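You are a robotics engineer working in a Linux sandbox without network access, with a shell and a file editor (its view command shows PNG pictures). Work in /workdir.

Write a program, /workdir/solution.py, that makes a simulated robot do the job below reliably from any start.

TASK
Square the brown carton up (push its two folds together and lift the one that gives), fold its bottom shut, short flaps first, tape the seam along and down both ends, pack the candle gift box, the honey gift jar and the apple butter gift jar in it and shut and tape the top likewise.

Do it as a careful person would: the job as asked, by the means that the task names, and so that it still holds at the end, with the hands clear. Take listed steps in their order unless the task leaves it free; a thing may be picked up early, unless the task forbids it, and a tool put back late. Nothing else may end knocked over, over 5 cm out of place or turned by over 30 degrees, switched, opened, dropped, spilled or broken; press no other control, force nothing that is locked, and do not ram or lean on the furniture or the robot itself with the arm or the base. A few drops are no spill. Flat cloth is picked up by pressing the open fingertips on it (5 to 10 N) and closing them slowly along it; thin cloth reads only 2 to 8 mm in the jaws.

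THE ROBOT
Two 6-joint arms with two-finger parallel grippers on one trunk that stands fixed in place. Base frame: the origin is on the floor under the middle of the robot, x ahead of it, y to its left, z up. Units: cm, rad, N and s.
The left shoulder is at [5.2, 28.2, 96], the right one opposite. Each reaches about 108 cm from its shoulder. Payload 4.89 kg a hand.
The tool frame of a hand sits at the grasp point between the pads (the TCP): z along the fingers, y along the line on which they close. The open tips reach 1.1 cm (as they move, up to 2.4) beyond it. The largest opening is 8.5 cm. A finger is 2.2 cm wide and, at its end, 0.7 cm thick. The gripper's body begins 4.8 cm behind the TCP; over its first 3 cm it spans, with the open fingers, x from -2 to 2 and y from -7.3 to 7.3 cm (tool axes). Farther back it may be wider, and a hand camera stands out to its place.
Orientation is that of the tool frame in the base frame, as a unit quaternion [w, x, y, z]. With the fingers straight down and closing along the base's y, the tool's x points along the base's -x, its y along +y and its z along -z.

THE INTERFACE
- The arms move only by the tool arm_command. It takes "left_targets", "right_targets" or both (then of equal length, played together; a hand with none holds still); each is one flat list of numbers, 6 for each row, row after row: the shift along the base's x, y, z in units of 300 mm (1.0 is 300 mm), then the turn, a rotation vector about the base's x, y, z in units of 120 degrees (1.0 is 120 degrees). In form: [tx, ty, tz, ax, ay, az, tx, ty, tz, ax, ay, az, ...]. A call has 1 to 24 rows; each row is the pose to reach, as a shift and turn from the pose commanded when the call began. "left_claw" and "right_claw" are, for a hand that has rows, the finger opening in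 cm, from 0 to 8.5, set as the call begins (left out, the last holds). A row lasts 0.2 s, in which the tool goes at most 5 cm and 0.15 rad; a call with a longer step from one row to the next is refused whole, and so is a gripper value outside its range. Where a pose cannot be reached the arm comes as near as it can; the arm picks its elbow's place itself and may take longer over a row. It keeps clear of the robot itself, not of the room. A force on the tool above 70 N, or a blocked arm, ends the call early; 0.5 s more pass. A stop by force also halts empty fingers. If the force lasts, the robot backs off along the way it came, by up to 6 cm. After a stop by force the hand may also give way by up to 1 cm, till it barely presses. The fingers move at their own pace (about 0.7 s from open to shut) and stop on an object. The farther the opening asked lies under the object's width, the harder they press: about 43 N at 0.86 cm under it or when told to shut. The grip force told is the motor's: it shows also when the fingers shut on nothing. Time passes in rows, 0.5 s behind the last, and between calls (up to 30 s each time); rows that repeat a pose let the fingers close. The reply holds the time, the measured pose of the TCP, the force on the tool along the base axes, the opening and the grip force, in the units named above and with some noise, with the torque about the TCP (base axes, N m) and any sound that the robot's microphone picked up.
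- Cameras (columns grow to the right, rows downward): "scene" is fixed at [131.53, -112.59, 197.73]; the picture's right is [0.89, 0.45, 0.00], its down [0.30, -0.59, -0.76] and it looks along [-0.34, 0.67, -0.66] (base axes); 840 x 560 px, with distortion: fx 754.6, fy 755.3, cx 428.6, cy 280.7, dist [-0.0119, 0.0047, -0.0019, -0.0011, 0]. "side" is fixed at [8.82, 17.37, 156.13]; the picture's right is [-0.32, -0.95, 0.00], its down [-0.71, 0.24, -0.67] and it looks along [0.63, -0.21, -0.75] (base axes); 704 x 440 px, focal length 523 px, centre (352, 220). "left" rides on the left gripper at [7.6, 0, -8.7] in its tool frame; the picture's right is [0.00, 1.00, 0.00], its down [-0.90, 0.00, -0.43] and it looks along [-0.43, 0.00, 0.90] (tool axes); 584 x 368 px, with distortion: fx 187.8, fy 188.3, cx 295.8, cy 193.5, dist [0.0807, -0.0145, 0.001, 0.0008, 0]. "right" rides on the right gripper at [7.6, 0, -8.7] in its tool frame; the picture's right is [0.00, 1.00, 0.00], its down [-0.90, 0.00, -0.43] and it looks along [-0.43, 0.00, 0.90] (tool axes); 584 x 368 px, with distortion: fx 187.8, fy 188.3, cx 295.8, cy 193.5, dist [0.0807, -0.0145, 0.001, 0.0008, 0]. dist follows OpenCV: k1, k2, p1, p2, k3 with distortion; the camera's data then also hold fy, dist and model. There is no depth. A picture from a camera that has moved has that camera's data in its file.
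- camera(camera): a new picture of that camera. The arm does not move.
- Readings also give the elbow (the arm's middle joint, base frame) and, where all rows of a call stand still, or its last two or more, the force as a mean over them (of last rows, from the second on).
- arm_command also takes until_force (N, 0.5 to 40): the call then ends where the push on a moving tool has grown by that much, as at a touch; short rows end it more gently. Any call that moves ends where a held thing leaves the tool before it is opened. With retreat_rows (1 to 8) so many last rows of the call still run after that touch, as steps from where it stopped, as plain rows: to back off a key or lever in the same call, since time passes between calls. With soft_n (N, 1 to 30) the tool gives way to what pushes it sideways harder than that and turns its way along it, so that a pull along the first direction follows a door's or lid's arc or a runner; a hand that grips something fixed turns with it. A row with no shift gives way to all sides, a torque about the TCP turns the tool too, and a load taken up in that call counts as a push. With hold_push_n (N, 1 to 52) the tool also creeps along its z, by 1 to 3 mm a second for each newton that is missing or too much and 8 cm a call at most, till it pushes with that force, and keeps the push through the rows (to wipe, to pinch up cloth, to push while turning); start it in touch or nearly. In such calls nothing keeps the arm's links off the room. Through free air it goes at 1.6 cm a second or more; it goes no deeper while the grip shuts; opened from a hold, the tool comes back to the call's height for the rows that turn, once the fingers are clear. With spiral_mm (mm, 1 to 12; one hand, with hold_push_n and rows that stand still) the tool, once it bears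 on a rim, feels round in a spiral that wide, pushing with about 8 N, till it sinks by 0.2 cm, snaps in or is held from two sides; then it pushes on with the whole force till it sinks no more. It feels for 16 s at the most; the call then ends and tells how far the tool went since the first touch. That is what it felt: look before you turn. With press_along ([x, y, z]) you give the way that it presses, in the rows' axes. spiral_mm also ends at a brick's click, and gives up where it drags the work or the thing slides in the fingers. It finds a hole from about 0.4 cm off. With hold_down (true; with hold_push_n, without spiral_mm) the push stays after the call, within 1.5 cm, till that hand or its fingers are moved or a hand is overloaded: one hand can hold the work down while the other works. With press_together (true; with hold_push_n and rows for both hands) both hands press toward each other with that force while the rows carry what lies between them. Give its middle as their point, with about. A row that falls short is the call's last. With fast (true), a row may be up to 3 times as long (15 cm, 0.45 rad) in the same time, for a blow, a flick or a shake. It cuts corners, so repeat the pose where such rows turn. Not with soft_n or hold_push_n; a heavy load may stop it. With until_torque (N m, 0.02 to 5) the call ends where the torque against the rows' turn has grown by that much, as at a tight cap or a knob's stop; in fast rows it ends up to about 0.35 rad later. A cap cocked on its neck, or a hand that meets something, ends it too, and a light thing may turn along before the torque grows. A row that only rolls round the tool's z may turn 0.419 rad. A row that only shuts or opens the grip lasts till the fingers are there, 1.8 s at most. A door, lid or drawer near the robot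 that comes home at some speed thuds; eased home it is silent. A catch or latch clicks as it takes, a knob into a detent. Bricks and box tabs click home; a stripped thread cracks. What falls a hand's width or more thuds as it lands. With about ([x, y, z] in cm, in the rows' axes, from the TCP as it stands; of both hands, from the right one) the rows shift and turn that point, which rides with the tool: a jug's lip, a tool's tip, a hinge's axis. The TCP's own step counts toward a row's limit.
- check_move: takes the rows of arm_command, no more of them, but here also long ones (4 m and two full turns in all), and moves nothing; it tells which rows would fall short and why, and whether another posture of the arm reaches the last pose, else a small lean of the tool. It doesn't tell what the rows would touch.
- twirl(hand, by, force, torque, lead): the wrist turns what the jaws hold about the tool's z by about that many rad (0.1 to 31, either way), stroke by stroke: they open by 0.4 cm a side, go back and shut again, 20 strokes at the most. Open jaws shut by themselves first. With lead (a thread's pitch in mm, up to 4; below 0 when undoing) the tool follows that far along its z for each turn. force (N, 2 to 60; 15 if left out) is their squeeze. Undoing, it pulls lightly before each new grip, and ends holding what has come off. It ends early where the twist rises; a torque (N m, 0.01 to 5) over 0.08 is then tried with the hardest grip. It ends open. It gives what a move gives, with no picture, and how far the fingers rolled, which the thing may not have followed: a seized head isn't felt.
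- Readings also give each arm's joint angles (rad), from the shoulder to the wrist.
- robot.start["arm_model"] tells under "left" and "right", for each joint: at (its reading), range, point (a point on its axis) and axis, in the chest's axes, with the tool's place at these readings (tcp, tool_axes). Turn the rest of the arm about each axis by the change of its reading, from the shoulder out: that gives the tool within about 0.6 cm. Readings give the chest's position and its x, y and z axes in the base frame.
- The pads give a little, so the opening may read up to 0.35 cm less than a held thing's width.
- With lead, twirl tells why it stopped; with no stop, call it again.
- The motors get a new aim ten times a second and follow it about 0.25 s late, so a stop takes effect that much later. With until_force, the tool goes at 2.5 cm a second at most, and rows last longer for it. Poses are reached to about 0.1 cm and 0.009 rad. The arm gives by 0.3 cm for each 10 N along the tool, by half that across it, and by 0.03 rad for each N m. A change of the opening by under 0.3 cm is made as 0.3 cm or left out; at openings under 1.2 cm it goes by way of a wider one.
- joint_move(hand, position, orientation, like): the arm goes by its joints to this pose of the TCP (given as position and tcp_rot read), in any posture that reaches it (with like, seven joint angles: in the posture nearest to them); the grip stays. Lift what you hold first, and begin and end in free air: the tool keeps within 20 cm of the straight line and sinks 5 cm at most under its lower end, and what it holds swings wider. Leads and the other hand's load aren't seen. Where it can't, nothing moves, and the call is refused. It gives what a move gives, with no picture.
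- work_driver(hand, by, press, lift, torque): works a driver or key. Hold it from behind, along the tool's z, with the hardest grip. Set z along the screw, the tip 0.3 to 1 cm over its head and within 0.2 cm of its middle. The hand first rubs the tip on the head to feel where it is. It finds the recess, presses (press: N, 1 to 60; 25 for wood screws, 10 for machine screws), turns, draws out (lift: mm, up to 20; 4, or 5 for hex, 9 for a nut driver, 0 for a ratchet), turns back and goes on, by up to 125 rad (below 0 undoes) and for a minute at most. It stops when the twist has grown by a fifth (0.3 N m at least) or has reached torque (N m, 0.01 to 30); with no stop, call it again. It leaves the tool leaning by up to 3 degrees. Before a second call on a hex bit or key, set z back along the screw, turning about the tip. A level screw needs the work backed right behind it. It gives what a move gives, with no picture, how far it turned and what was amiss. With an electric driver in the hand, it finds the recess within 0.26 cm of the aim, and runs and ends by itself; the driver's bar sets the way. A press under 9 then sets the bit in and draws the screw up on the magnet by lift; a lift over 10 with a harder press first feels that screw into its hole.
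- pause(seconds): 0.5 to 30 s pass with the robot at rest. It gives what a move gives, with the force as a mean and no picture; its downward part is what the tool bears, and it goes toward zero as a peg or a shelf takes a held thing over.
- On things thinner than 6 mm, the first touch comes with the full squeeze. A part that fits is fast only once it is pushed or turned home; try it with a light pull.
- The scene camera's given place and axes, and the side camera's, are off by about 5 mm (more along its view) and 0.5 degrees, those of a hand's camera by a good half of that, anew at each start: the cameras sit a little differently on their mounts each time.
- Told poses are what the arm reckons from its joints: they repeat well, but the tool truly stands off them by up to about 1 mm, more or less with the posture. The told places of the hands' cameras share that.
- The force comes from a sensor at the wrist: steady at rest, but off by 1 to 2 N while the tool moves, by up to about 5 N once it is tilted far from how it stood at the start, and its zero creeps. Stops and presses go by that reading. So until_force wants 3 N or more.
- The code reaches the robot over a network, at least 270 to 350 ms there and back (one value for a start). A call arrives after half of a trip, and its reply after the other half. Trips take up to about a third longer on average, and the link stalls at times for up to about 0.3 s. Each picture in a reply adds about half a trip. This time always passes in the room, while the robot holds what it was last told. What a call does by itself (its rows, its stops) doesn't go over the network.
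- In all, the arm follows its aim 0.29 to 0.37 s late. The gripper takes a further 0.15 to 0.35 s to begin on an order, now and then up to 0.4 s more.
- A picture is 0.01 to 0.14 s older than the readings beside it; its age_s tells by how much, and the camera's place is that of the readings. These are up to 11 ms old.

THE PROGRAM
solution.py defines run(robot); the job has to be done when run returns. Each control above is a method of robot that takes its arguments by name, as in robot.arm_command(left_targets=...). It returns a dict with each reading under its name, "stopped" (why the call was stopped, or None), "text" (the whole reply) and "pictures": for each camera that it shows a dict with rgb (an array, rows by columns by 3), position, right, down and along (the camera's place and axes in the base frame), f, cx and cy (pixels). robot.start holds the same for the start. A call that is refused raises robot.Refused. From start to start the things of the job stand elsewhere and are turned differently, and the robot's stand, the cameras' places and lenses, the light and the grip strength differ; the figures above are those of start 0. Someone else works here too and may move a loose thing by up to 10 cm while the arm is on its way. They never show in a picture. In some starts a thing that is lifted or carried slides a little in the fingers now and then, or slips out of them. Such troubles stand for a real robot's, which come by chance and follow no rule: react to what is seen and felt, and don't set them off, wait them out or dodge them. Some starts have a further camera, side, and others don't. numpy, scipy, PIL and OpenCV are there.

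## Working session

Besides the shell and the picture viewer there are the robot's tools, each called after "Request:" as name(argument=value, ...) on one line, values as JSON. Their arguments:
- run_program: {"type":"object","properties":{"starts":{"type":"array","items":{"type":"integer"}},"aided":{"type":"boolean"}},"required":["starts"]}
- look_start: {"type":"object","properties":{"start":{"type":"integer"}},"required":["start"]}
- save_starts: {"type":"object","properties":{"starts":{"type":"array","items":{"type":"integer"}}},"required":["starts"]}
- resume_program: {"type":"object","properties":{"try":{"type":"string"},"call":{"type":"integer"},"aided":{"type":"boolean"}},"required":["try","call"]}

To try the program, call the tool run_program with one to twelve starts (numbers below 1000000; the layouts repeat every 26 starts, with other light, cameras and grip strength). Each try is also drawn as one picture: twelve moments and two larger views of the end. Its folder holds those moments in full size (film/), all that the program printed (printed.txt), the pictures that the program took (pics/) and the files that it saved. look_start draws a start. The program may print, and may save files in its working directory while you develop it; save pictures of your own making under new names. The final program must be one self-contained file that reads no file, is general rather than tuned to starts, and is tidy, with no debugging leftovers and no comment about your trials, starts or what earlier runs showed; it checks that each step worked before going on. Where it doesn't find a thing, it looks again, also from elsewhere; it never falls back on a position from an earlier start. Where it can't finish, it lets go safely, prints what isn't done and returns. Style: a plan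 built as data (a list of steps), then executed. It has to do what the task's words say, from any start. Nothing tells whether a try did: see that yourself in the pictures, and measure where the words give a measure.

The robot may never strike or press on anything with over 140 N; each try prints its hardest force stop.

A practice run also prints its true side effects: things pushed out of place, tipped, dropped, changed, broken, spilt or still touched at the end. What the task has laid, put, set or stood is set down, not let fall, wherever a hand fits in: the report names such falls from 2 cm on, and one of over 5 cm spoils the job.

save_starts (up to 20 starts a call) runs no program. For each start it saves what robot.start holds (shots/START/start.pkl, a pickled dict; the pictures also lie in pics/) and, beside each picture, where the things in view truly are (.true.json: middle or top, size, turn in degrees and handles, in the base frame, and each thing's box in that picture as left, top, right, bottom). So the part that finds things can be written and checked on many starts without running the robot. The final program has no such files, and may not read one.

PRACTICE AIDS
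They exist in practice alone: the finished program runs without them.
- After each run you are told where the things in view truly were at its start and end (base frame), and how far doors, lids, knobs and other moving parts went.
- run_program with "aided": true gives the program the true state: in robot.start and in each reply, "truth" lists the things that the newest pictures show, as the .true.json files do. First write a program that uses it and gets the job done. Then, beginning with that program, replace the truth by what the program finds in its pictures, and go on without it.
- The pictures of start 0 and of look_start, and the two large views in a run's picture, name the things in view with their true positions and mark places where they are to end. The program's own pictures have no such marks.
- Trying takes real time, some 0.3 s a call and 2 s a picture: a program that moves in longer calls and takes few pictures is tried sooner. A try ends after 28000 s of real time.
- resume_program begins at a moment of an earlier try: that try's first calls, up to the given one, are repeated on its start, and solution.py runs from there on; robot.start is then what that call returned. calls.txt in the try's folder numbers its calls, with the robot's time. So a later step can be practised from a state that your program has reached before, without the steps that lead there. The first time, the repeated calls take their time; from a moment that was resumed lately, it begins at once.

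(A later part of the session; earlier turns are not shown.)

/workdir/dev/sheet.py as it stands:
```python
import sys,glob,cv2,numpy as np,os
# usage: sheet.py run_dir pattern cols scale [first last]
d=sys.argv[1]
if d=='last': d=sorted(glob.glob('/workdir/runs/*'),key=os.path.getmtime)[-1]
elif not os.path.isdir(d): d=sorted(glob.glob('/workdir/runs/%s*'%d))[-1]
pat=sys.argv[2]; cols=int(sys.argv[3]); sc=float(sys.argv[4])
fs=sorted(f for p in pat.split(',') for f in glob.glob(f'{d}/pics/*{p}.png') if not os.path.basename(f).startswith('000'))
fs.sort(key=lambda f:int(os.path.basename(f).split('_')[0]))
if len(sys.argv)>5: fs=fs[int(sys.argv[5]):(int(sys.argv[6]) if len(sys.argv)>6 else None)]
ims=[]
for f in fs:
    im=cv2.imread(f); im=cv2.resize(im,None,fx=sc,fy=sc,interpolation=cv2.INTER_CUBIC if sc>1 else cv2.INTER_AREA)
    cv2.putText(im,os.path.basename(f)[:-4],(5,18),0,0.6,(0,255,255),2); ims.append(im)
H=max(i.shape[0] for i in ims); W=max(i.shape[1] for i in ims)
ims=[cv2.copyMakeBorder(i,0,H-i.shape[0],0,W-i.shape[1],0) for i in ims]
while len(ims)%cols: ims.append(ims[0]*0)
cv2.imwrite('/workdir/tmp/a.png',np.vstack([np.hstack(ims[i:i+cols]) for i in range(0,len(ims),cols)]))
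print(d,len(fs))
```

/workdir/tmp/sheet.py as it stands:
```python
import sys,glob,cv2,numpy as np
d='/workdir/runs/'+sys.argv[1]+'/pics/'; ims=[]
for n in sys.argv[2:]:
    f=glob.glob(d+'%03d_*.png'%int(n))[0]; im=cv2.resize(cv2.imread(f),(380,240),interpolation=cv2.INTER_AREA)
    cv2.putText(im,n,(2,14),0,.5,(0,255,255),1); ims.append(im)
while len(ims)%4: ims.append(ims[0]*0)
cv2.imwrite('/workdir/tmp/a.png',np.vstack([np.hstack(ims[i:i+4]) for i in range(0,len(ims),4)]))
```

```bash
cd /workdir; python3 tmp/sheet.py 102_start164 361 363 378; cp tmp/a.png tmp/a1.png; python3 tmp/sheet.py 102_start167 365 367 378; python3 -c "
import cv2,numpy as np
cv2.imwrite('/workdir/tmp/a.png',np.vstack([cv2.imread('/workdir/tmp/a1.png'),cv2.imread('/workdir/tmp/a.png')]))"; cat src/7_carton*
```

```text
# ---------------------------------------------------------------- working on the carton

def both(opening):
    return dict.fromkeys(HANDS, opening)


class Carton:
    """Slides, squares, turns and folds the carton."""

    def __init__(self, arms, eyes, planner):
        self.arms, self.eyes, self.planner = arms, eyes, planner

    def look(self, *kinds):
        return self.eyes.inspect(lambda match: self.eyes.look_from(watch_poses(match)), *kinds)

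    def come_down(self, poses, claws, height=7.0):
        self.arms.travel(lifted(poses, height), claws)
        self.arms.approach(poses)

    def rise(self, height):
        poses = lifted(self.arms.aim, height)
        self.arms.move({hand: within_reach(hand, poses[hand]) for hand in HANDS}, step=2.0)

    def slide_once(self, route):
        """Takes the flat carton along a route under two fingertips, set as far apart as the arms allow."""
        def worth(choice):
            stations = [slide_poses(spot, *choice) for spot in (route[0], route[len(route) // 2], route[-1])]
            on_table = min(bench.read(bench.inset, pose.p) for poses in stations for pose in poses.values())
            return 3 * min(3.0, on_table, self.planner.margins(map(Station, stations)).min()) + choice[1]

        bench = self.planner.bench
        choices = [(way, reach) for way in range(0, 360, 15) for reach in (7, 9, 11, 13, 15, 17)
                   if reach * abs(cos(way)) <= HALF_FLAT - 2.5 and reach * abs(sin(way)) <= HALF_TUBE - 2.5]
        choice = max(choices, key=worth)
        start = slide_poses(route[0], *choice)
        self.arms.travel(lifted(start, 2.5), both(0))
        heights = {hand: self.arms.feel(hand, -UP * 4.5)[2] - start[hand].p[2] - 0.3 for hand in HANDS}
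        self.arms.move(*({hand: moved(pose, UP * heights[hand]) for hand, pose in slide_poses(spot, *choice).items()}
                         for spot in route), step=1.0, turn=0.06)
        self.rise(6)
        self.eyes.expect(FLAT, route[-1])

    def slide(self):
        """Brings the flat carton to where it can be squared."""
        goal = self.planner.square
        enough = min(1.5, self.planner.squaring_margins(goal).min() - 0.8)
        for _ in range(7):
            spot = self.look(FLAT).spot
            if spot.near(goal, 3, 8) and self.planner.squaring_margins(spot).min() >= enough:
                return
            route = self.planner.slide_route(spot, goal)[0]
            self.slide_once([stop for stop in route if abs(wrap(stop.yaw - spot.yaw)) <= 45])
        raise Trouble('the carton does not slide to its place')

    def open_up(self, spot):
        """Pushes the two folds together and lifts the one that gives. Tells the spot as the fingers felt it."""
        arms = self.arms
        arms.travel(lifted({'left': heel_pose(spot, 0, 1.5), 'right': fold_pose(spot, 0, -1.7, 0.3)}, 3), both(5))
        for hand in HANDS:
            arms.feel(hand, -UP * 4)
            if arms.aim[hand].p[2] > TABLE + tip_reach(5) + 0.5:
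                raise Trouble(f'the {hand} hand came down on the carton')
            arms.shift(hand, UP * 0.05)
        arms.feel('right', -spot.u * 5, force=8)
        heel, fold = arms.aim['left'], arms.aim['right']
        if abs((fold.p - heel.p) @ spot.u - 2 * HALF_FLAT - 2.0) > 1.0:
            raise Trouble('the folds are not between the hands')
        spot = spot.step(spot.local(heel.p)[0] + HALF_LENGTH + 1.1)
        arms.move({'left': moved(heel, spot.u * 1.4), 'right': moved(fold, -spot.u * 1.65)}, step=0.2)
        stages = ((5, 1.4, 1.65, 1.0), (10, 1.4, 1.6, 1.0), (20, 0.8, 1.0, 1.0),
                  (30, 0.4, 0.5, 1.3), (45, 0.2, 0.3, 1.6), (60, 0.0, 0.1, 1.6))
        arms.move(*({'left': moved(heel, spot.u * push), 'right': fold_pose(spot, angle, press, depth)}
                    for angle, push, press, depth in stages), step=0.6)
        return spot

    def square(self):
        """Opens the carton into a tube and bends it past square, since its creases spring back."""
        arms, match = self.arms, self.look(self.eyes.known['carton'].kind)
        if match.kind is FLAT:
            self.slide()
            spot, angle = self.open_up(self.eyes.spot(FLAT).step(-HALF_WIDTH)), 60
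        else:
            spot, angle = match.spot, match.extras[0]
            self.come_down({'left': heel_pose(spot, 0, 1.0), 'right': fold_pose(spot, angle, -1.5)}, both(5), 15)
        self.eyes.expect(TUBE, spot, (angle,))
        arms.move(*({'left': heel_pose(spot, lean, gap)} for lean, gap in ((0, 0.5), (38, 1.0), (38, 0.5))),
                  step=1.0, turn=0.08)
        arms.move(*({'right': fold_pose(spot, a, 0.1)} for a in np.arange(angle + 5, 108, 5)), step=1.3)
        arms.move(*({'left': moved(heel_pose(spot, 38, gap), UP * height), 'right': fold_pose(spot, a, 0.2)}
                    for gap, height, a in ((6.5, 3, 108), (14.5, 12, 112))), step=2.0)
        arms.move(*({'right': fold_pose(spot, a, 0.2)} for a in range(115, 136, 5)), step=1.0)
        arms.wait(15)
        arms.move(*({'right': fold_pose(spot, a, 0.2 if a > 100 else -0.2)} for a in range(130, 59, -5)), step=1.3)
        arms.shift('right', UP * 8)
        self.eyes.expect(TUBE, spot)
        self.check_square()

    def check_square(self):
        match = self.look(TUBE)
        if match.extras[0] < 12:
            self.eyes.expect(FLAT, match.spot.step(HALF_WIDTH))
        if match.extras[0] < 68:
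            raise Trouble(f'the walls stand at only {match.extras[0]:.0f} degrees')

    def carry(self, start, goal, heights, turning, lift=1.5):
        """Squeezes the carton between the hands and sets it on another spot, with or without a quarter turn there."""
        def poses(spot, share, gap, raised=0.0):
            angle = 90 * share * turning
            return clamp_poses(spot, heights[0] * cos(angle) + heights[1] * sin(angle) + raised, share, gap)

        def ease(share):
            return self.planner.margins([Station(poses(spot, share, 3)) for spot in route]).min()

        arms, route = self.arms, [start.toward(goal, share) for share in np.linspace(0, 1, 6)]
        first = 0 if turning else max((0.5, 0.25, 0.75, 0, 1), key=lambda share: min(ease(share), 3))
        if ease(first) < -1.5:
            raise Trouble('the arms cannot get round the carton')
        arms.travel(lifted(poses(start, first, 5.5), 8), CLAMP_CLAWS)
        arms.approach(poses(start, first, 3.0))
        rest = {hand: arms.force(hand) for hand in HANDS}
        arms.move(poses(start, first, -0.35), step=0.4)
        raised = 0.0
        try:
            if min((arms.force(hand) - rest[hand]) @ out for hand, out in at_ends(start)) < 3:
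                raise Trouble('the carton is not between the hands')
            raised = lift
            arms.move(*(poses(spot, first, -0.35, lift) for spot in route),
                      *(poses(goal, share, -0.35, lift) for share in np.linspace(0, 1, 13) if turning), step=1.5)
        finally:
            held = lifted(arms.aim, -raised)
            apart = unit((held['right'].p - held['left'].p) * vec(1, 1, 0))
            opened = [{'left': moved(held['left'], -apart * gap), 'right': moved(held['right'], apart * gap)}
                      for gap in (0.85, 3.4, 5.9)]
            arms.move(held, opened[0], step=0.4)
            arms.move(opened[1], lifted(opened[2], 10), step=1.5)

    def turn(self, before, after, heights):
        """Turns the carton by a quarter, away from the robot, onto the work spot."""
        match = self.look(before, after) if self.eyes.known['carton'].kind is after else self.look(before)
        if match.kind is before:
            middle = match.spot.step(HALF_WIDTH * cos(match.extras[0])) if before is TUBE else match.spot
            self.carry(middle, self.planner.work, heights, True)
            self.eyes.expect(after, self.planner.work)
            if self.look(after, before).kind is not after:
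                raise Trouble('the carton did not turn')

    def settle(self, kind):
        """Finds the standing carton, and takes it back to the work spot if it has come far from there."""
        match = self.look(kind)
        if not match.spot.near(self.planner.work, 3, 8):
            height = HALF_TUBE if kind is BOTTOM_UP else 6.3
            self.carry(match.spot, self.planner.work, (height, height), False, 0.6 if kind is BOTTOM_UP else 0.0)
            self.eyes.expect(kind, self.planner.work, match.extras)
            match = self.look(kind)
        return match

    def bend(self, poses, angles, seconds, guarded=()):
        """Takes a pair of flaps through angles and holds them at the last. Both hands must feel their flap there."""
        rest = {hand: self.arms.force(hand) for hand in HANDS}
        if guarded and self.arms.move(*map(poses, guarded), step=0.5, until=20):
            self.arms.move(poses(guarded[0]), step=1.0)
            raise Jammed('the flaps catch on something')
        self.arms.move(*map(poses, angles), step=0.7)
        self.arms.wait(seconds)
        if min(norm(self.arms.force(hand) - rest[hand]) for hand in HANDS) < 1.3:
            raise Trouble('a hand has missed its flap')

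    def fold_short_flaps(self, kind, hinge):
        """Bends both short flaps far past level and holds them there, so that they stay down."""
        match = self.settle(kind)
        poses = partial(short_flap_poses, match.spot, hinge)
        self.come_down(poses(0, 3), both(3))
        self.bend(poses, range(151, 158, 3), 15, guarded=range(0, 150, 5))
        self.arms.move(*map(poses, range(150, 59, -10)), lifted(poses(60), 10), step=1.2)
        self.eyes.expect(kind, match.spot, (90, 90, *match.extras[2:]))

    def fold_long_flaps(self, kind, hinge, start):
        """Folds both long flaps down from an angle and holds them, so that one hand can shut them later."""
        spot = self.settle(kind).spot
        poses = partial(long_flap_poses, spot, hinge)
        self.come_down(poses(start, 2.0), both(6), 5)
        try:
            self.bend(poses, range(65, 101, 5), 20, guarded=range(start, 61, 5))
        except Jammed:
            self.rise(10)
            self.fold_short_flaps(kind, hinge)
            raise
        self.arms.move(*map(poses, range(95, 19, -5)), lifted(poses(20, 3), 6), step=1.0)
        self.eyes.expect(kind, spot, (90, 90, 52, 52))

    def spread_flaps(self):
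        """Bends the long top flaps outward, to make room for a hand."""
        spot = self.settle(UPRIGHT).spot
        poses = partial(spread_poses, spot)
        self.come_down(poses(0, 1.5), both(3))
        self.bend(poses, range(0, 81, 5), 2)
        self.arms.move(*map(poses, range(75, 19, -5)), lifted(poses(20), 8), step=1.5)
        self.eyes.expect(UPRIGHT, spot, (0, 0, -44, -44))
```

View /workdir/tmp/a.png

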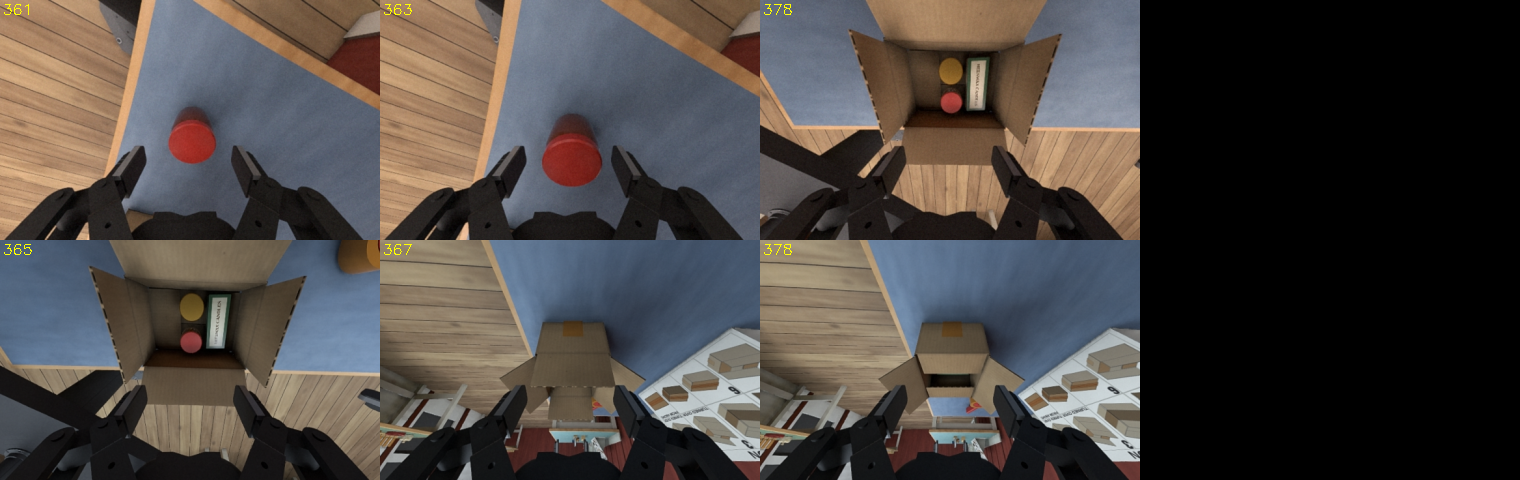

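```bash
cd /workdir; ls runs/102_start165/film; ls runs/102_start165/pics | grep png | awk -F_ '$1>170' | tr '\n' ' '; python3 tmp/sheet.py 102_start165 228 230 233 235 236 237 239 241 245 247 251 253
```

```text
00_0s.png
01_14s.png
02_57s.png
03_85s.png
04_111s.png
05_144s.png
06_197s.png
07_256s.png
08_331s.png
09_429s.png
10_564s.png
11_671s.png
182_right.png 184_right.png 187_right.png 192_right.png 195_left.png 201_right.png 218_right.png 222_right.png 270_left.png 272_left.png 275_right.png 277_right.png 278_scene.png 279_side.png 281_right.png 283_right.png 287_right.png 289_right.png 293_right.png 296_right.png 300_right.png 302_right.png Traceback (most recent call last):
  File "/workdir/tmp/sheet.py", line 4, in <module>
    f=glob.glob(d+'%03d_*.png'%int(n))[0]; im=cv2.resize(cv2.imread(f),(380,240),interpolation=cv2.INTER_AREA)
      ~~~~~~~~~~~~~~~~~~~~~~~~~~~~~~~~^^^
IndexError: list index out of range
```

View /workdir/tmp/a.png

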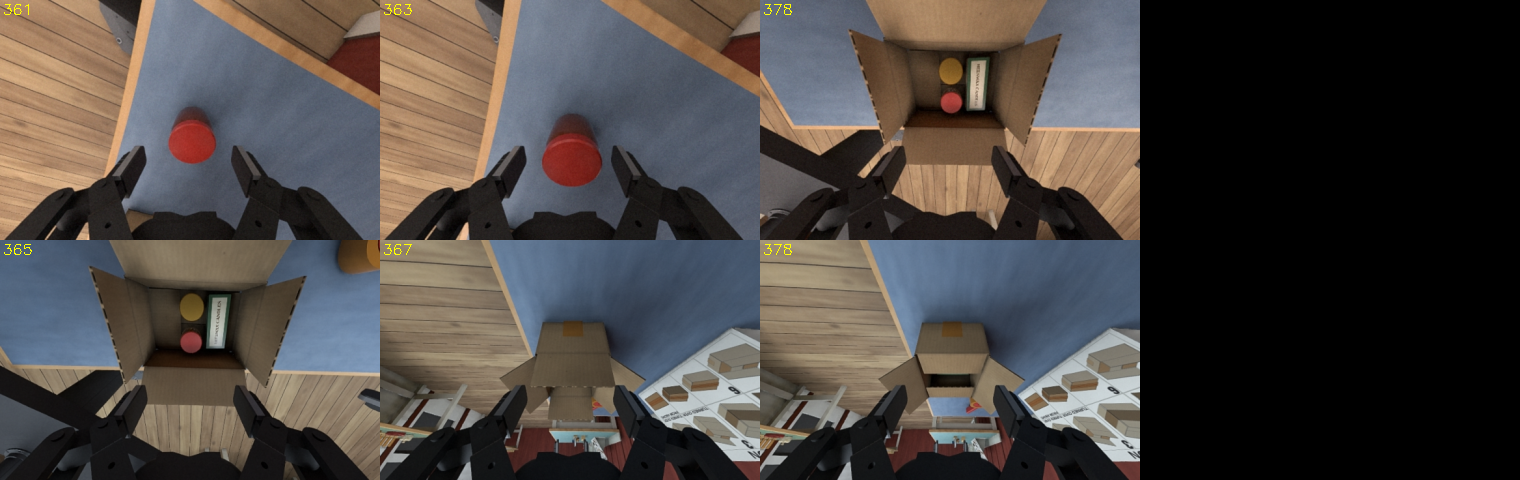

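```bash
cd /workdir; cat src/1_base* src/2_arms*
```

```text
"""Makes up a flat carton, tapes its bottom, packs three gifts in it and tapes its top.

Lengths are in cm and forces in N. Angles are in degrees, but for joint angles and the size of rows (rad).
"""
import copy
import itertools
import math
import re
from collections import namedtuple
from functools import partial

import cv2
import numpy as np
from scipy.optimize import minimize
from scipy.spatial.transform import Rotation

HANDS = ('left', 'right')
UP = np.array([0.0, 0.0, 1.0])
TABLE = 74.0

# The carton: half its inside length and width, the height of its walls, the length of its flaps, its board.
HALF_LENGTH, HALF_WIDTH, WALL, FLAP, BOARD = 11.0, 7.5, 11.1, 7.5, 0.35
HALF_TUBE = WALL / 2 + FLAP
HALF_FLAT = HALF_LENGTH + HALF_WIDTH + 0.1
END = HALF_LENGTH + BOARD
SIDE = HALF_WIDTH + BOARD


class Trouble(Exception):
    """Something did not work; the step may be tried again."""


class Jammed(Trouble):
    """Flaps have caught on something."""


class Slipped(Trouble):
    """What a hand held has moved in its fingers or left them."""


# ---------------------------------------------------------------- geometry

Pose = namedtuple('Pose', 'p R')


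def vec(*parts):
    return np.array(parts, float)


def norm(v):
    return float(np.linalg.norm(v))


def unit(v):
    return v / norm(v)


def cos(angle):
    return math.cos(math.radians(angle))


def sin(angle):
    return math.sin(math.radians(angle))


def wrap(angle, period=360.0):
    return (angle + period / 2) % period - period / 2


def heading(yaw):
    return vec(cos(yaw), sin(yaw), 0)


def bearing(v):
    return math.degrees(math.atan2(v[1], v[0]))


def cross(a, b):
    return vec(a[1] * b[2] - a[2] * b[1], a[2] * b[0] - a[0] * b[2], a[0] * b[1] - a[1] * b[0])


def spin(axis, angle):
    return Rotation.from_rotvec(axis * math.radians(angle)).as_matrix()


def twist(before, after):
    """The rotation vector that takes one orientation to the other."""
    return Rotation.from_matrix(after @ before.T).as_rotvec()


def frame(z, x):
    """The orientation with this z axis and its x axis as near to x as can be."""
    z = unit(z)
    x = unit(x - z * (x @ z))
    return np.column_stack([x, cross(z, x), z])


def moved(pose, shift):
    return Pose(pose.p + shift, pose.R)


def lifted(poses, height):
    return {hand: moved(pose, UP * height) for hand, pose in poses.items()}


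def ramp(value, low, high):
    return np.clip((value - low) / (high - low), 0, 1)


def climb(score, state, scales, limits, stride, finest):
    """Changes one number of the state at a time, in ever finer strides, for as long as the score grows."""
    best = score(state)
    while stride >= finest:
        before = best
        for index, sign in itertools.product(range(len(state)), (1, -1)):
            while True:
                trial = state.copy()
                trial[index] += sign * stride * scales[index]
                value = score(trial) if limits[index][0] <= trial[index] <= limits[index][1] else -math.inf
                if value <= best + 1e-5:
                    break
                state, best = trial, value
        if best < before + 1e-3:
            stride /= 2
    return state


class Spot:
    """A place on the table with a heading: u runs along it, v to its left."""

    def __init__(self, x, y, yaw=0.0):
        self.p, self.yaw = vec(x, y, TABLE), yaw
        self.u, self.v = heading(yaw), heading(yaw + 90)
        self.axes = np.array([self.u, self.v, UP])

    def at(self, u=0.0, v=0.0, z=0.0):
        return self.p + vec(u, v, z) @ self.axes

    def world(self, points):
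        return self.p + np.asarray(points) @ self.axes

    def local(self, points):
        return (points - self.p) @ self.axes.T

    def step(self, u=0.0, v=0.0, yaw=0.0):
        return Spot(*self.at(u, v)[:2], self.yaw + yaw)

    def toward(self, other, share):
        return Spot(*(self.p + (other.p - self.p) * share)[:2], self.yaw + wrap(other.yaw - self.yaw) * share)

    def near(self, other, distance, angle=180.0):
        return norm(other.p - self.p) <= distance and abs(wrap(other.yaw - self.yaw)) <= angle


# ---------------------------------------------------------------- a model of the arms

SHOULDER = vec(6, -42, 96)
UPPER_ARM, FOREARM, WRIST_ASIDE, WRIST_AHEAD, TOOL = 42.5, 39.2, 13.4, 10.0, 24.2
FINGER_REACH = 109.0
JOINT_RANGE = np.array([[-2.96, 2.96], [-1.65, 1.95], [-1.0, 2.77], [-1.15, 4.76], [0.15, 2.96], [-3.05, 3.05]])
MIRROR = {'right': np.eye(3), 'left': np.diag([1.0, -1.0, 1.0])}
EYE = vec(7.6, 0, -8.7)
ARM_BALLS = 18
HAND_BALLS = np.array([(0, 0, -25.7, 4.5), (0, 0, -20, 4.3), (0, 0, -15, 4.0), (0, 0, -11, 4.0), (7.8, 0, -9.5, 2.6),
                       (-4, 0, -10, 2.6), (0, 4.5, -5.5, 2.6), (0, -4.5, -5.5, 2.6), (0, 3, 0, 2.0), (0, -3, 0, 2.0)])


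def tip_reach(opening):
    """How far the fingertips stand beyond the TCP."""
    return float(np.interp(opening, [0, 3, 5, 7, 8.5], [2.4, 2.3, 2.05, 1.6, 1.1]))


def touching(point, normal, R, opening):
    """The pose in which the fingertips just touch a surface at this point."""
    facing = R.T @ normal
    clear = 1.1 * abs(facing[0]) + (opening / 2 + 0.7) * abs(facing[1])
    return Pose(point - R[:, 2] * tip_reach(opening) + normal * clear, R)


def joints(hand, pose):
    """The joint angles for a pose (the left arm as the right one's mirror image) and the room left, in cm."""
    mirror = MIRROR[hand]
    x, z = mirror @ pose.R[:, 0], mirror @ pose.R[:, 2]
    wrist = mirror @ pose.p - TOOL * z - SHOULDER
    pan = math.atan2(wrist[1], wrist[0]) - math.asin(min(1.0, WRIST_ASIDE / math.hypot(wrist[0], wrist[1])))
    ahead, beside = vec(math.cos(pan), math.sin(pan), 0), vec(-math.sin(pan), math.cos(pan), 0)
    pitch = math.atan2(-(z @ ahead), -z[2])
    link = ahead * math.cos(pitch) - UP * math.sin(pitch)
    out, high = (wrist - WRIST_AHEAD * link) @ ahead, wrist[2] - WRIST_AHEAD * link[2]
    span = math.hypot(out, high)
    elbow = math.acos(max(-1.0, min(1.0, (span ** 2 - UPPER_ARM ** 2 - FOREARM ** 2) / (2 * UPPER_ARM * FOREARM))))
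    lift = math.atan2(out, high) - math.atan2(FOREARM * math.sin(elbow), UPPER_ARM + FOREARM * math.cos(elbow))
    q = vec(pan, lift, elbow, (lift + elbow - pitch + 1.33) % math.tau - 1.33,
            math.acos(max(-1.0, min(1.0, z @ beside))), math.atan2(cross(x, link) @ z, -link @ x))
    to_limit = min((q - JOINT_RANGE[:, 0]).min(), (JOINT_RANGE[:, 1] - q).min())
    return q, min(UPPER_ARM + FOREARM - span, 25 * to_limit)


def room(hand, *poses):
    return min(joints(hand, pose)[1] for pose in poses)


def body(hand, q, load=()):
    """The tool's pose at these joint angles, and balls (x, y, z, radius) that cover the arm, hand and load."""
    ahead, beside = vec(math.cos(q[0]), math.sin(q[0]), 0), vec(-math.sin(q[0]), math.cos(q[0]), 0)
    pitch = q[1] + q[2] - q[3]
    link = ahead * math.cos(pitch) - UP * math.sin(pitch)
    elbow = SHOULDER + UPPER_ARM * (ahead * math.sin(q[1]) + UP * math.cos(q[1]))
    wrist = elbow + FOREARM * (ahead * math.sin(q[1] + q[2]) + UP * math.cos(q[1] + q[2]))
    z = beside * math.cos(q[4]) - math.sin(q[4]) * (ahead * math.sin(pitch) + UP * math.cos(pitch))
    x = -link * math.cos(q[5]) - cross(z, link) * math.sin(q[5])
    mirror = MIRROR[hand]
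    pose = Pose(mirror @ (wrist + WRIST_AHEAD * link + WRIST_ASIDE * beside + TOOL * z), frame(mirror @ z, mirror @ x))
    arm = [(*(SHOULDER + (elbow - SHOULDER) * k + 13.8 * beside), 6.2) for k in (0, 0.25, 0.5, 0.75, 1.0)]
    arm += [(*point, 6.2) for point in (SHOULDER, elbow, elbow + 6 * beside)]
    arm += [(*(elbow + (wrist - elbow) * k + 0.7 * beside), 4.5) for k in (0.2, 0.36, 0.52, 0.68, 0.84)]
    arm += [(*(wrist + k * beside), 4.5) for k in (-1.5, 4, 9)]
    arm += [(*(wrist + WRIST_ASIDE * beside + k * link), 4.5) for k in (-1.5, 4)]
    arm, tool = np.array(arm), np.array([*HAND_BALLS, *load])
    arm[:, :3] = arm[:, :3] @ mirror
    tool[:, :3] = pose.p + tool[:, :3] @ pose.R.T
    return pose, np.vstack([arm, tool])


def arm_gap(one, other):
    """The room between two arms' balls, beyond what the robot keeps free by itself."""
    distance = np.linalg.norm(one[:, None, :3] - other[None, :, :3], axis=2)
    return float((distance - one[:, None, 3] - other[None, :, 3]).min()) - 3.0


def within_reach(hand, pose):
    """The pose, drawn in toward the shoulder as far as is needed to reach it."""
    inward = unit((MIRROR[hand] @ SHOULDER - pose.p) * vec(1, 1, 0))
    for distance in range(0, 40, 2):
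        if joints(hand, moved(pose, inward * distance))[0][2] > 0.35:
            break
    return moved(pose, inward * distance)


def outward(hand, point):
    """The level direction in which this arm points when it reaches for the point."""
    offset = MIRROR[hand] @ point - SHOULDER
    return MIRROR[hand] @ heading(bearing(offset) - math.degrees(math.asin(min(1.0, WRIST_ASIDE / norm(offset[:2])))))


def swept(hand, pose, shift):
    """The pose, shifted over the table and turned along with the arm, so that the wrist need not roll."""
    turn = bearing(outward(hand, pose.p + shift)) - bearing(outward(hand, pose.p))
    return Pose(pose.p + shift, spin(UP, turn) @ pose.R)


def leaning(direction, tilt):
    """Fingers down but tilted toward a direction, with the camera on the opposite side."""
    return frame(direction * sin(tilt) - UP * cos(tilt), -direction * cos(tilt) - UP * sin(tilt))


def camera_over(R):
    """The same fingers with the camera on the other side."""
    return R @ np.diag([-1.0, -1.0, 1.0])


def aside(hand, turn=0.0):
    """Where a hand waits that has nothing to do: before its shoulder, or turned outward from there."""
    place = SHOULDER + 49 * heading(-turn) + UP * 12
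    return Pose(MIRROR[hand] @ place, leaning(MIRROR[hand] @ heading(-turn), 0))


def overlook(hand, point, distance, short=0.0):
    """A pose from which the hand's camera, aimed this far short of a point, sees it from above, past the fingers."""
    point = point - short * outward(hand, point)
    direction = outward(hand, point)
    for tilt in range(0, 51, 5):
        R = leaning(direction, tilt)
        pose = Pose(point - (R[:, 2] - 0.1 * R[:, 0]) * distance - R @ EYE, R)
        if room(hand, pose) > 2:
            break
    return within_reach(hand, pose)


# ---------------------------------------------------------------- moving the arms

def between(start, goal, count):
    turn = twist(start.R, goal.R)
    return [Pose(start.p + (goal.p - start.p) * k / count, Rotation.from_rotvec(turn * k / count).as_matrix() @ start.R)
            for k in range(1, count + 1)]


def rows_needed(start, goal, step, turn):
    return max(1, math.ceil(max(norm(goal.p - start.p) / step, norm(twist(start.R, goal.R)) / turn) - 1e-6))


class Arms:
    """Both arms, with the poses that they were last told to take."""

    def __init__(self, robot, bench):
        self.robot, self.bench, self.reply = robot, bench, robot.start
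        self.aim = {hand: self.pose(hand) for hand in HANDS}
        self.held, self.load = dict.fromkeys(HANDS), dict.fromkeys(HANDS, ())
        self.heard, self.lost = '', {}

    def pose(self, hand):
        w, x, y, z = self.reply[hand + '_tcp_rot']
        return Pose(vec(*self.reply[hand + '_position']), Rotation.from_quat([x, y, z, w]).as_matrix())

    def force(self, hand):
        return vec(*self.reply[hand + '_contact_force'])

    def opening(self, hand):
        return self.reply[hand + '_grip_width']

    def holds(self, hand):
        return self.opening(hand) > 1.2 and self.reply[hand + '_grip_force'] > 3

    def take_reply(self, reply):
        self.reply = reply
        self.heard += ' '.join(re.findall(r'heard:.*', reply['text']))
        for hand in HANDS:
            if self.held[hand] and not self.holds(hand):
                kind = self.held[hand]
                self.lose(hand, kind)
                raise Slipped(f'the {kind.name} has slipped from the {hand} hand')

    def lose(self, hand, kind):
        """Keeps which hand lost a thing and where, until it is taken again."""
        self.held[hand], self.load[hand] = None, ()
        self.lost[kind.name] = hand, Spot(*self.pose(hand).p[:2]).p

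    def wait(self, seconds):
        self.take_reply(self.robot.pause(seconds=seconds))

    def play(self, paths, claws=None, until=None):
        """Plays rows of poses, as many for each hand. Tells whether a touch of `until` newtons ended them."""
        count, done = len(next(iter(paths.values()))), 0
        extras = {hand + '_claw': float(opening) for hand, opening in (claws or {}).items()}
        while done < count:
            call = dict(extras, until_force=until) if until else dict(extras)
            for hand, path in paths.items():
                start = self.aim[hand]
                call[hand + '_targets'] = [float(x) for pose in path[done:done + 24]
                                           for x in (*(pose.p - start.p) / 30, *twist(start.R, pose.R) * 3 / math.tau)]
            try:
                reply = self.robot.arm_command(**call)
            except self.robot.Refused as refusal:
                raise Trouble(f'a move was refused: {refusal}')
            self.reply, extras = reply, {}
            stopped, short = reply['stopped'], 'out of reach' in reply['text']
            self.aim.update({hand: path[done:done + 24][-1] for hand, path in paths.items()})
            self.aim.update({hand: self.pose(hand) for hand in (HANDS if stopped else paths if short else ())})
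            self.take_reply(reply)
            if stopped and until and 'force on the tool changed' in stopped:
                return True
            if stopped and 'left the tool' not in stopped:
                raise Trouble(f'an arm was stopped: {stopped}')
            if stopped:
                done += max(int(re.search(r'row (\d+)', stopped)[1]) - 1, 0)
            else:
                done += 24
                if short and any(norm(self.aim[hand].p - path[:done][-1].p) > 0.7 for hand, path in paths.items()):
                    raise Trouble('a pose was out of reach')
        return False

    def move(self, *stations, step=3.0, turn=0.12, claws=None, until=None):
        """Goes straight through stations, each with a pose for one hand or both; gently with a thing in hand."""
        last = {hand: self.aim[hand] for hand in stations[0]}
        paths = {hand: [] for hand in last}
        if any(self.held[hand] for hand in last):
            step, turn = min(step, 1.5), min(turn, 0.06)
        for station in stations:
            count = max(rows_needed(last[hand], station[hand], step, turn) for hand in last)
            for hand in last:
                paths[hand] += between(last[hand], station[hand], count)
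            last = station
        return self.play(paths, claws, until)

    def shift(self, hand, by, **options):
        return self.move({hand: moved(self.aim[hand], by)}, **options)

    def feel(self, hand, by, force=4.0):
        """Goes slowly until the hand touches something, and tells where that was."""
        if not self.shift(hand, by, step=0.3, until=force):
            raise Trouble(f'the {hand} hand did not meet what it felt for')
        return self.aim[hand].p

    def approach(self, *stations):
        """Goes where nothing should be in the way, and stops if something is."""
        if self.move(*stations, step=0.5, turn=0.04, until=7.0):
            raise Trouble('a hand met something on its way')

    def grip(self, hand, kind, opening, width, load):
        """Shuts the fingers on a thing of this width; the load is given as balls in the tool's frame."""
        self.play({hand: [self.aim[hand]] * 4}, {hand: opening})
        if not self.holds(hand) or abs(self.opening(hand) - width) > 0.7:
            self.lose(hand, kind)
            self.release(hand, 8.5)
            raise Trouble(f'the {hand} hand did not get hold of the {kind.name}')
        self.held[hand], self.load[hand] = kind, load
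        self.lost.pop(kind.name, None)
        self.bench.note(kind.name, None)

    def release(self, hand, opening):
        self.held[hand], self.load[hand] = None, ()
        self.play({hand: [self.aim[hand]] * 3}, {hand: opening})

    def headroom(self, hand, pose):
        return self.bench.headroom(body(hand, joints(hand, pose)[0], self.load[hand])[1])

    def raised(self, hand, pose):
        """The pose, as much higher as is needed to keep the arm off what is on the table."""
        choices = [pose, *(within_reach(hand, moved(pose, UP * height)) for height in range(3, 31, 3))]
        return next((choice for choice in choices if self.headroom(hand, choice) > 0), choices[-1])

    def lift(self, hand, height):
        """Lifts a hand and what it holds by this much, or as far as is needed to clear what stands next to it."""
        self.move({hand: self.raised(hand, moved(self.aim[hand], UP * height))}, step=1.5)

    def back_off(self, hand):
        """Lifts a hand clear of whatever it was at."""
        pose = self.aim[hand]
        if self.held[hand] and self.headroom(hand, pose) > 1.5:
            return
        if pose.p[2] < TABLE + 32:
            self.move({hand: within_reach(hand, moved(pose, UP * min(TABLE + 32 - pose.p[2], 12)))}, step=1.5)

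    def swing(self, hand, goal, opening, turn=0.12):
        """Goes by the joints, which turns the wrist whichever way its limits allow."""
        start, end = joints(hand, self.aim[hand])[0], joints(hand, goal)[0]
        self.move(*({hand: body(hand, q)[0]} for q in np.linspace(start, end, 12)[1:-1]), {hand: goal},
                  turn=turn, claws={hand: opening})

    def route(self, goals, level, order):
        """Joint angles, row by row, that lead to the goals by way of the given height."""
        now = {hand: joints(hand, self.aim[hand])[0] for hand in HANDS}
        legs = {}
        for hand, goal in goals.items():
            high = [within_reach(hand, moved(pose, UP * (level - pose.p[2]))) if pose.p[2] < level else pose
                    for pose in (self.aim[hand], goal)]
            legs[hand] = [joints(hand, pose)[0] for pose in (*high, goal)]
        steps = [(0, HANDS)] + [(1, hands) for hands in order] + [(2, HANDS)]
        rows = []
        for leg, hands in steps:
            target = {hand: legs[hand][leg] if hand in hands and hand in goals else now[hand] for hand in HANDS}
            change = {hand: target[hand] - now[hand] for hand in HANDS}
            count = math.ceil(max(np.abs(change[hand] * (3, 2.5, 1.5, 1, 1, 0.8)).max() for hand in HANDS) / 0.1)
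            rows += [{hand: now[hand] + change[hand] * k / count for hand in HANDS} for k in range(1, count + 1)]
            now = target
        return rows

    def clearance(self, row, hands):
        """The room between the arms, and between those of these hands and what is on the table."""
        balls = {hand: body(hand, row[hand], self.load[hand])[1] for hand in HANDS}
        return vec(arm_gap(*balls.values()), min(self.bench.headroom(balls[hand]) for hand in hands))

    def free_route(self, goals):
        """The lowest route that leaves enough room, or failing that the roomiest; None if even that is too tight."""
        first, last = (self.clearance({hand: joints(hand, poses.get(hand, self.aim[hand]))[0] for hand in HANDS}, goals)
                       for poses in ({}, goals))
        if last[0] < -1.5:
            return None
        wanted = np.minimum(np.minimum(first, last) - 0.3, 3.0)
        orders = [[HANDS], [['left'], ['right']], [['right'], ['left']]] if len(goals) == 2 else [[HANDS]]
        best = -math.inf, None
        for level, order in itertools.product((0, 14, 22, 30, 38, 46), orders):
            rows = self.route(goals, TABLE + level, order)
            clear = np.min([last, *(self.clearance(row, goals) for row in rows[::2])], axis=0)
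            if (clear >= wanted).all():
                return rows
            best = max(best, ((clear - np.minimum(wanted, 0)).min(), rows), key=lambda choice: choice[0])
        return best[1] if best[0] > -1 else None

    def travel(self, goals, claws=None):
        """Takes one hand or both to poses in free air, round the other arm and over what is on the table."""
        if min(room(hand, goal) for hand, goal in goals.items()) < 0:
            raise Trouble('a pose is out of reach')
        for goals in (goals, *({hand: goals.get(hand, aside(hand, turn)) for hand in HANDS} for turn in (0, 40))):
            rows = self.free_route(goals)
            if rows is not None:
                break
        else:
            raise Trouble('there is no free way for the arms')
        self.move(*({hand: body(hand, row[hand])[0] for hand in goals} for row in rows[:-1]), goals, goals,
                  step=4.5, turn=0.14, claws=claws)
        self.aim.update({hand: self.pose(hand) for hand in goals})
```

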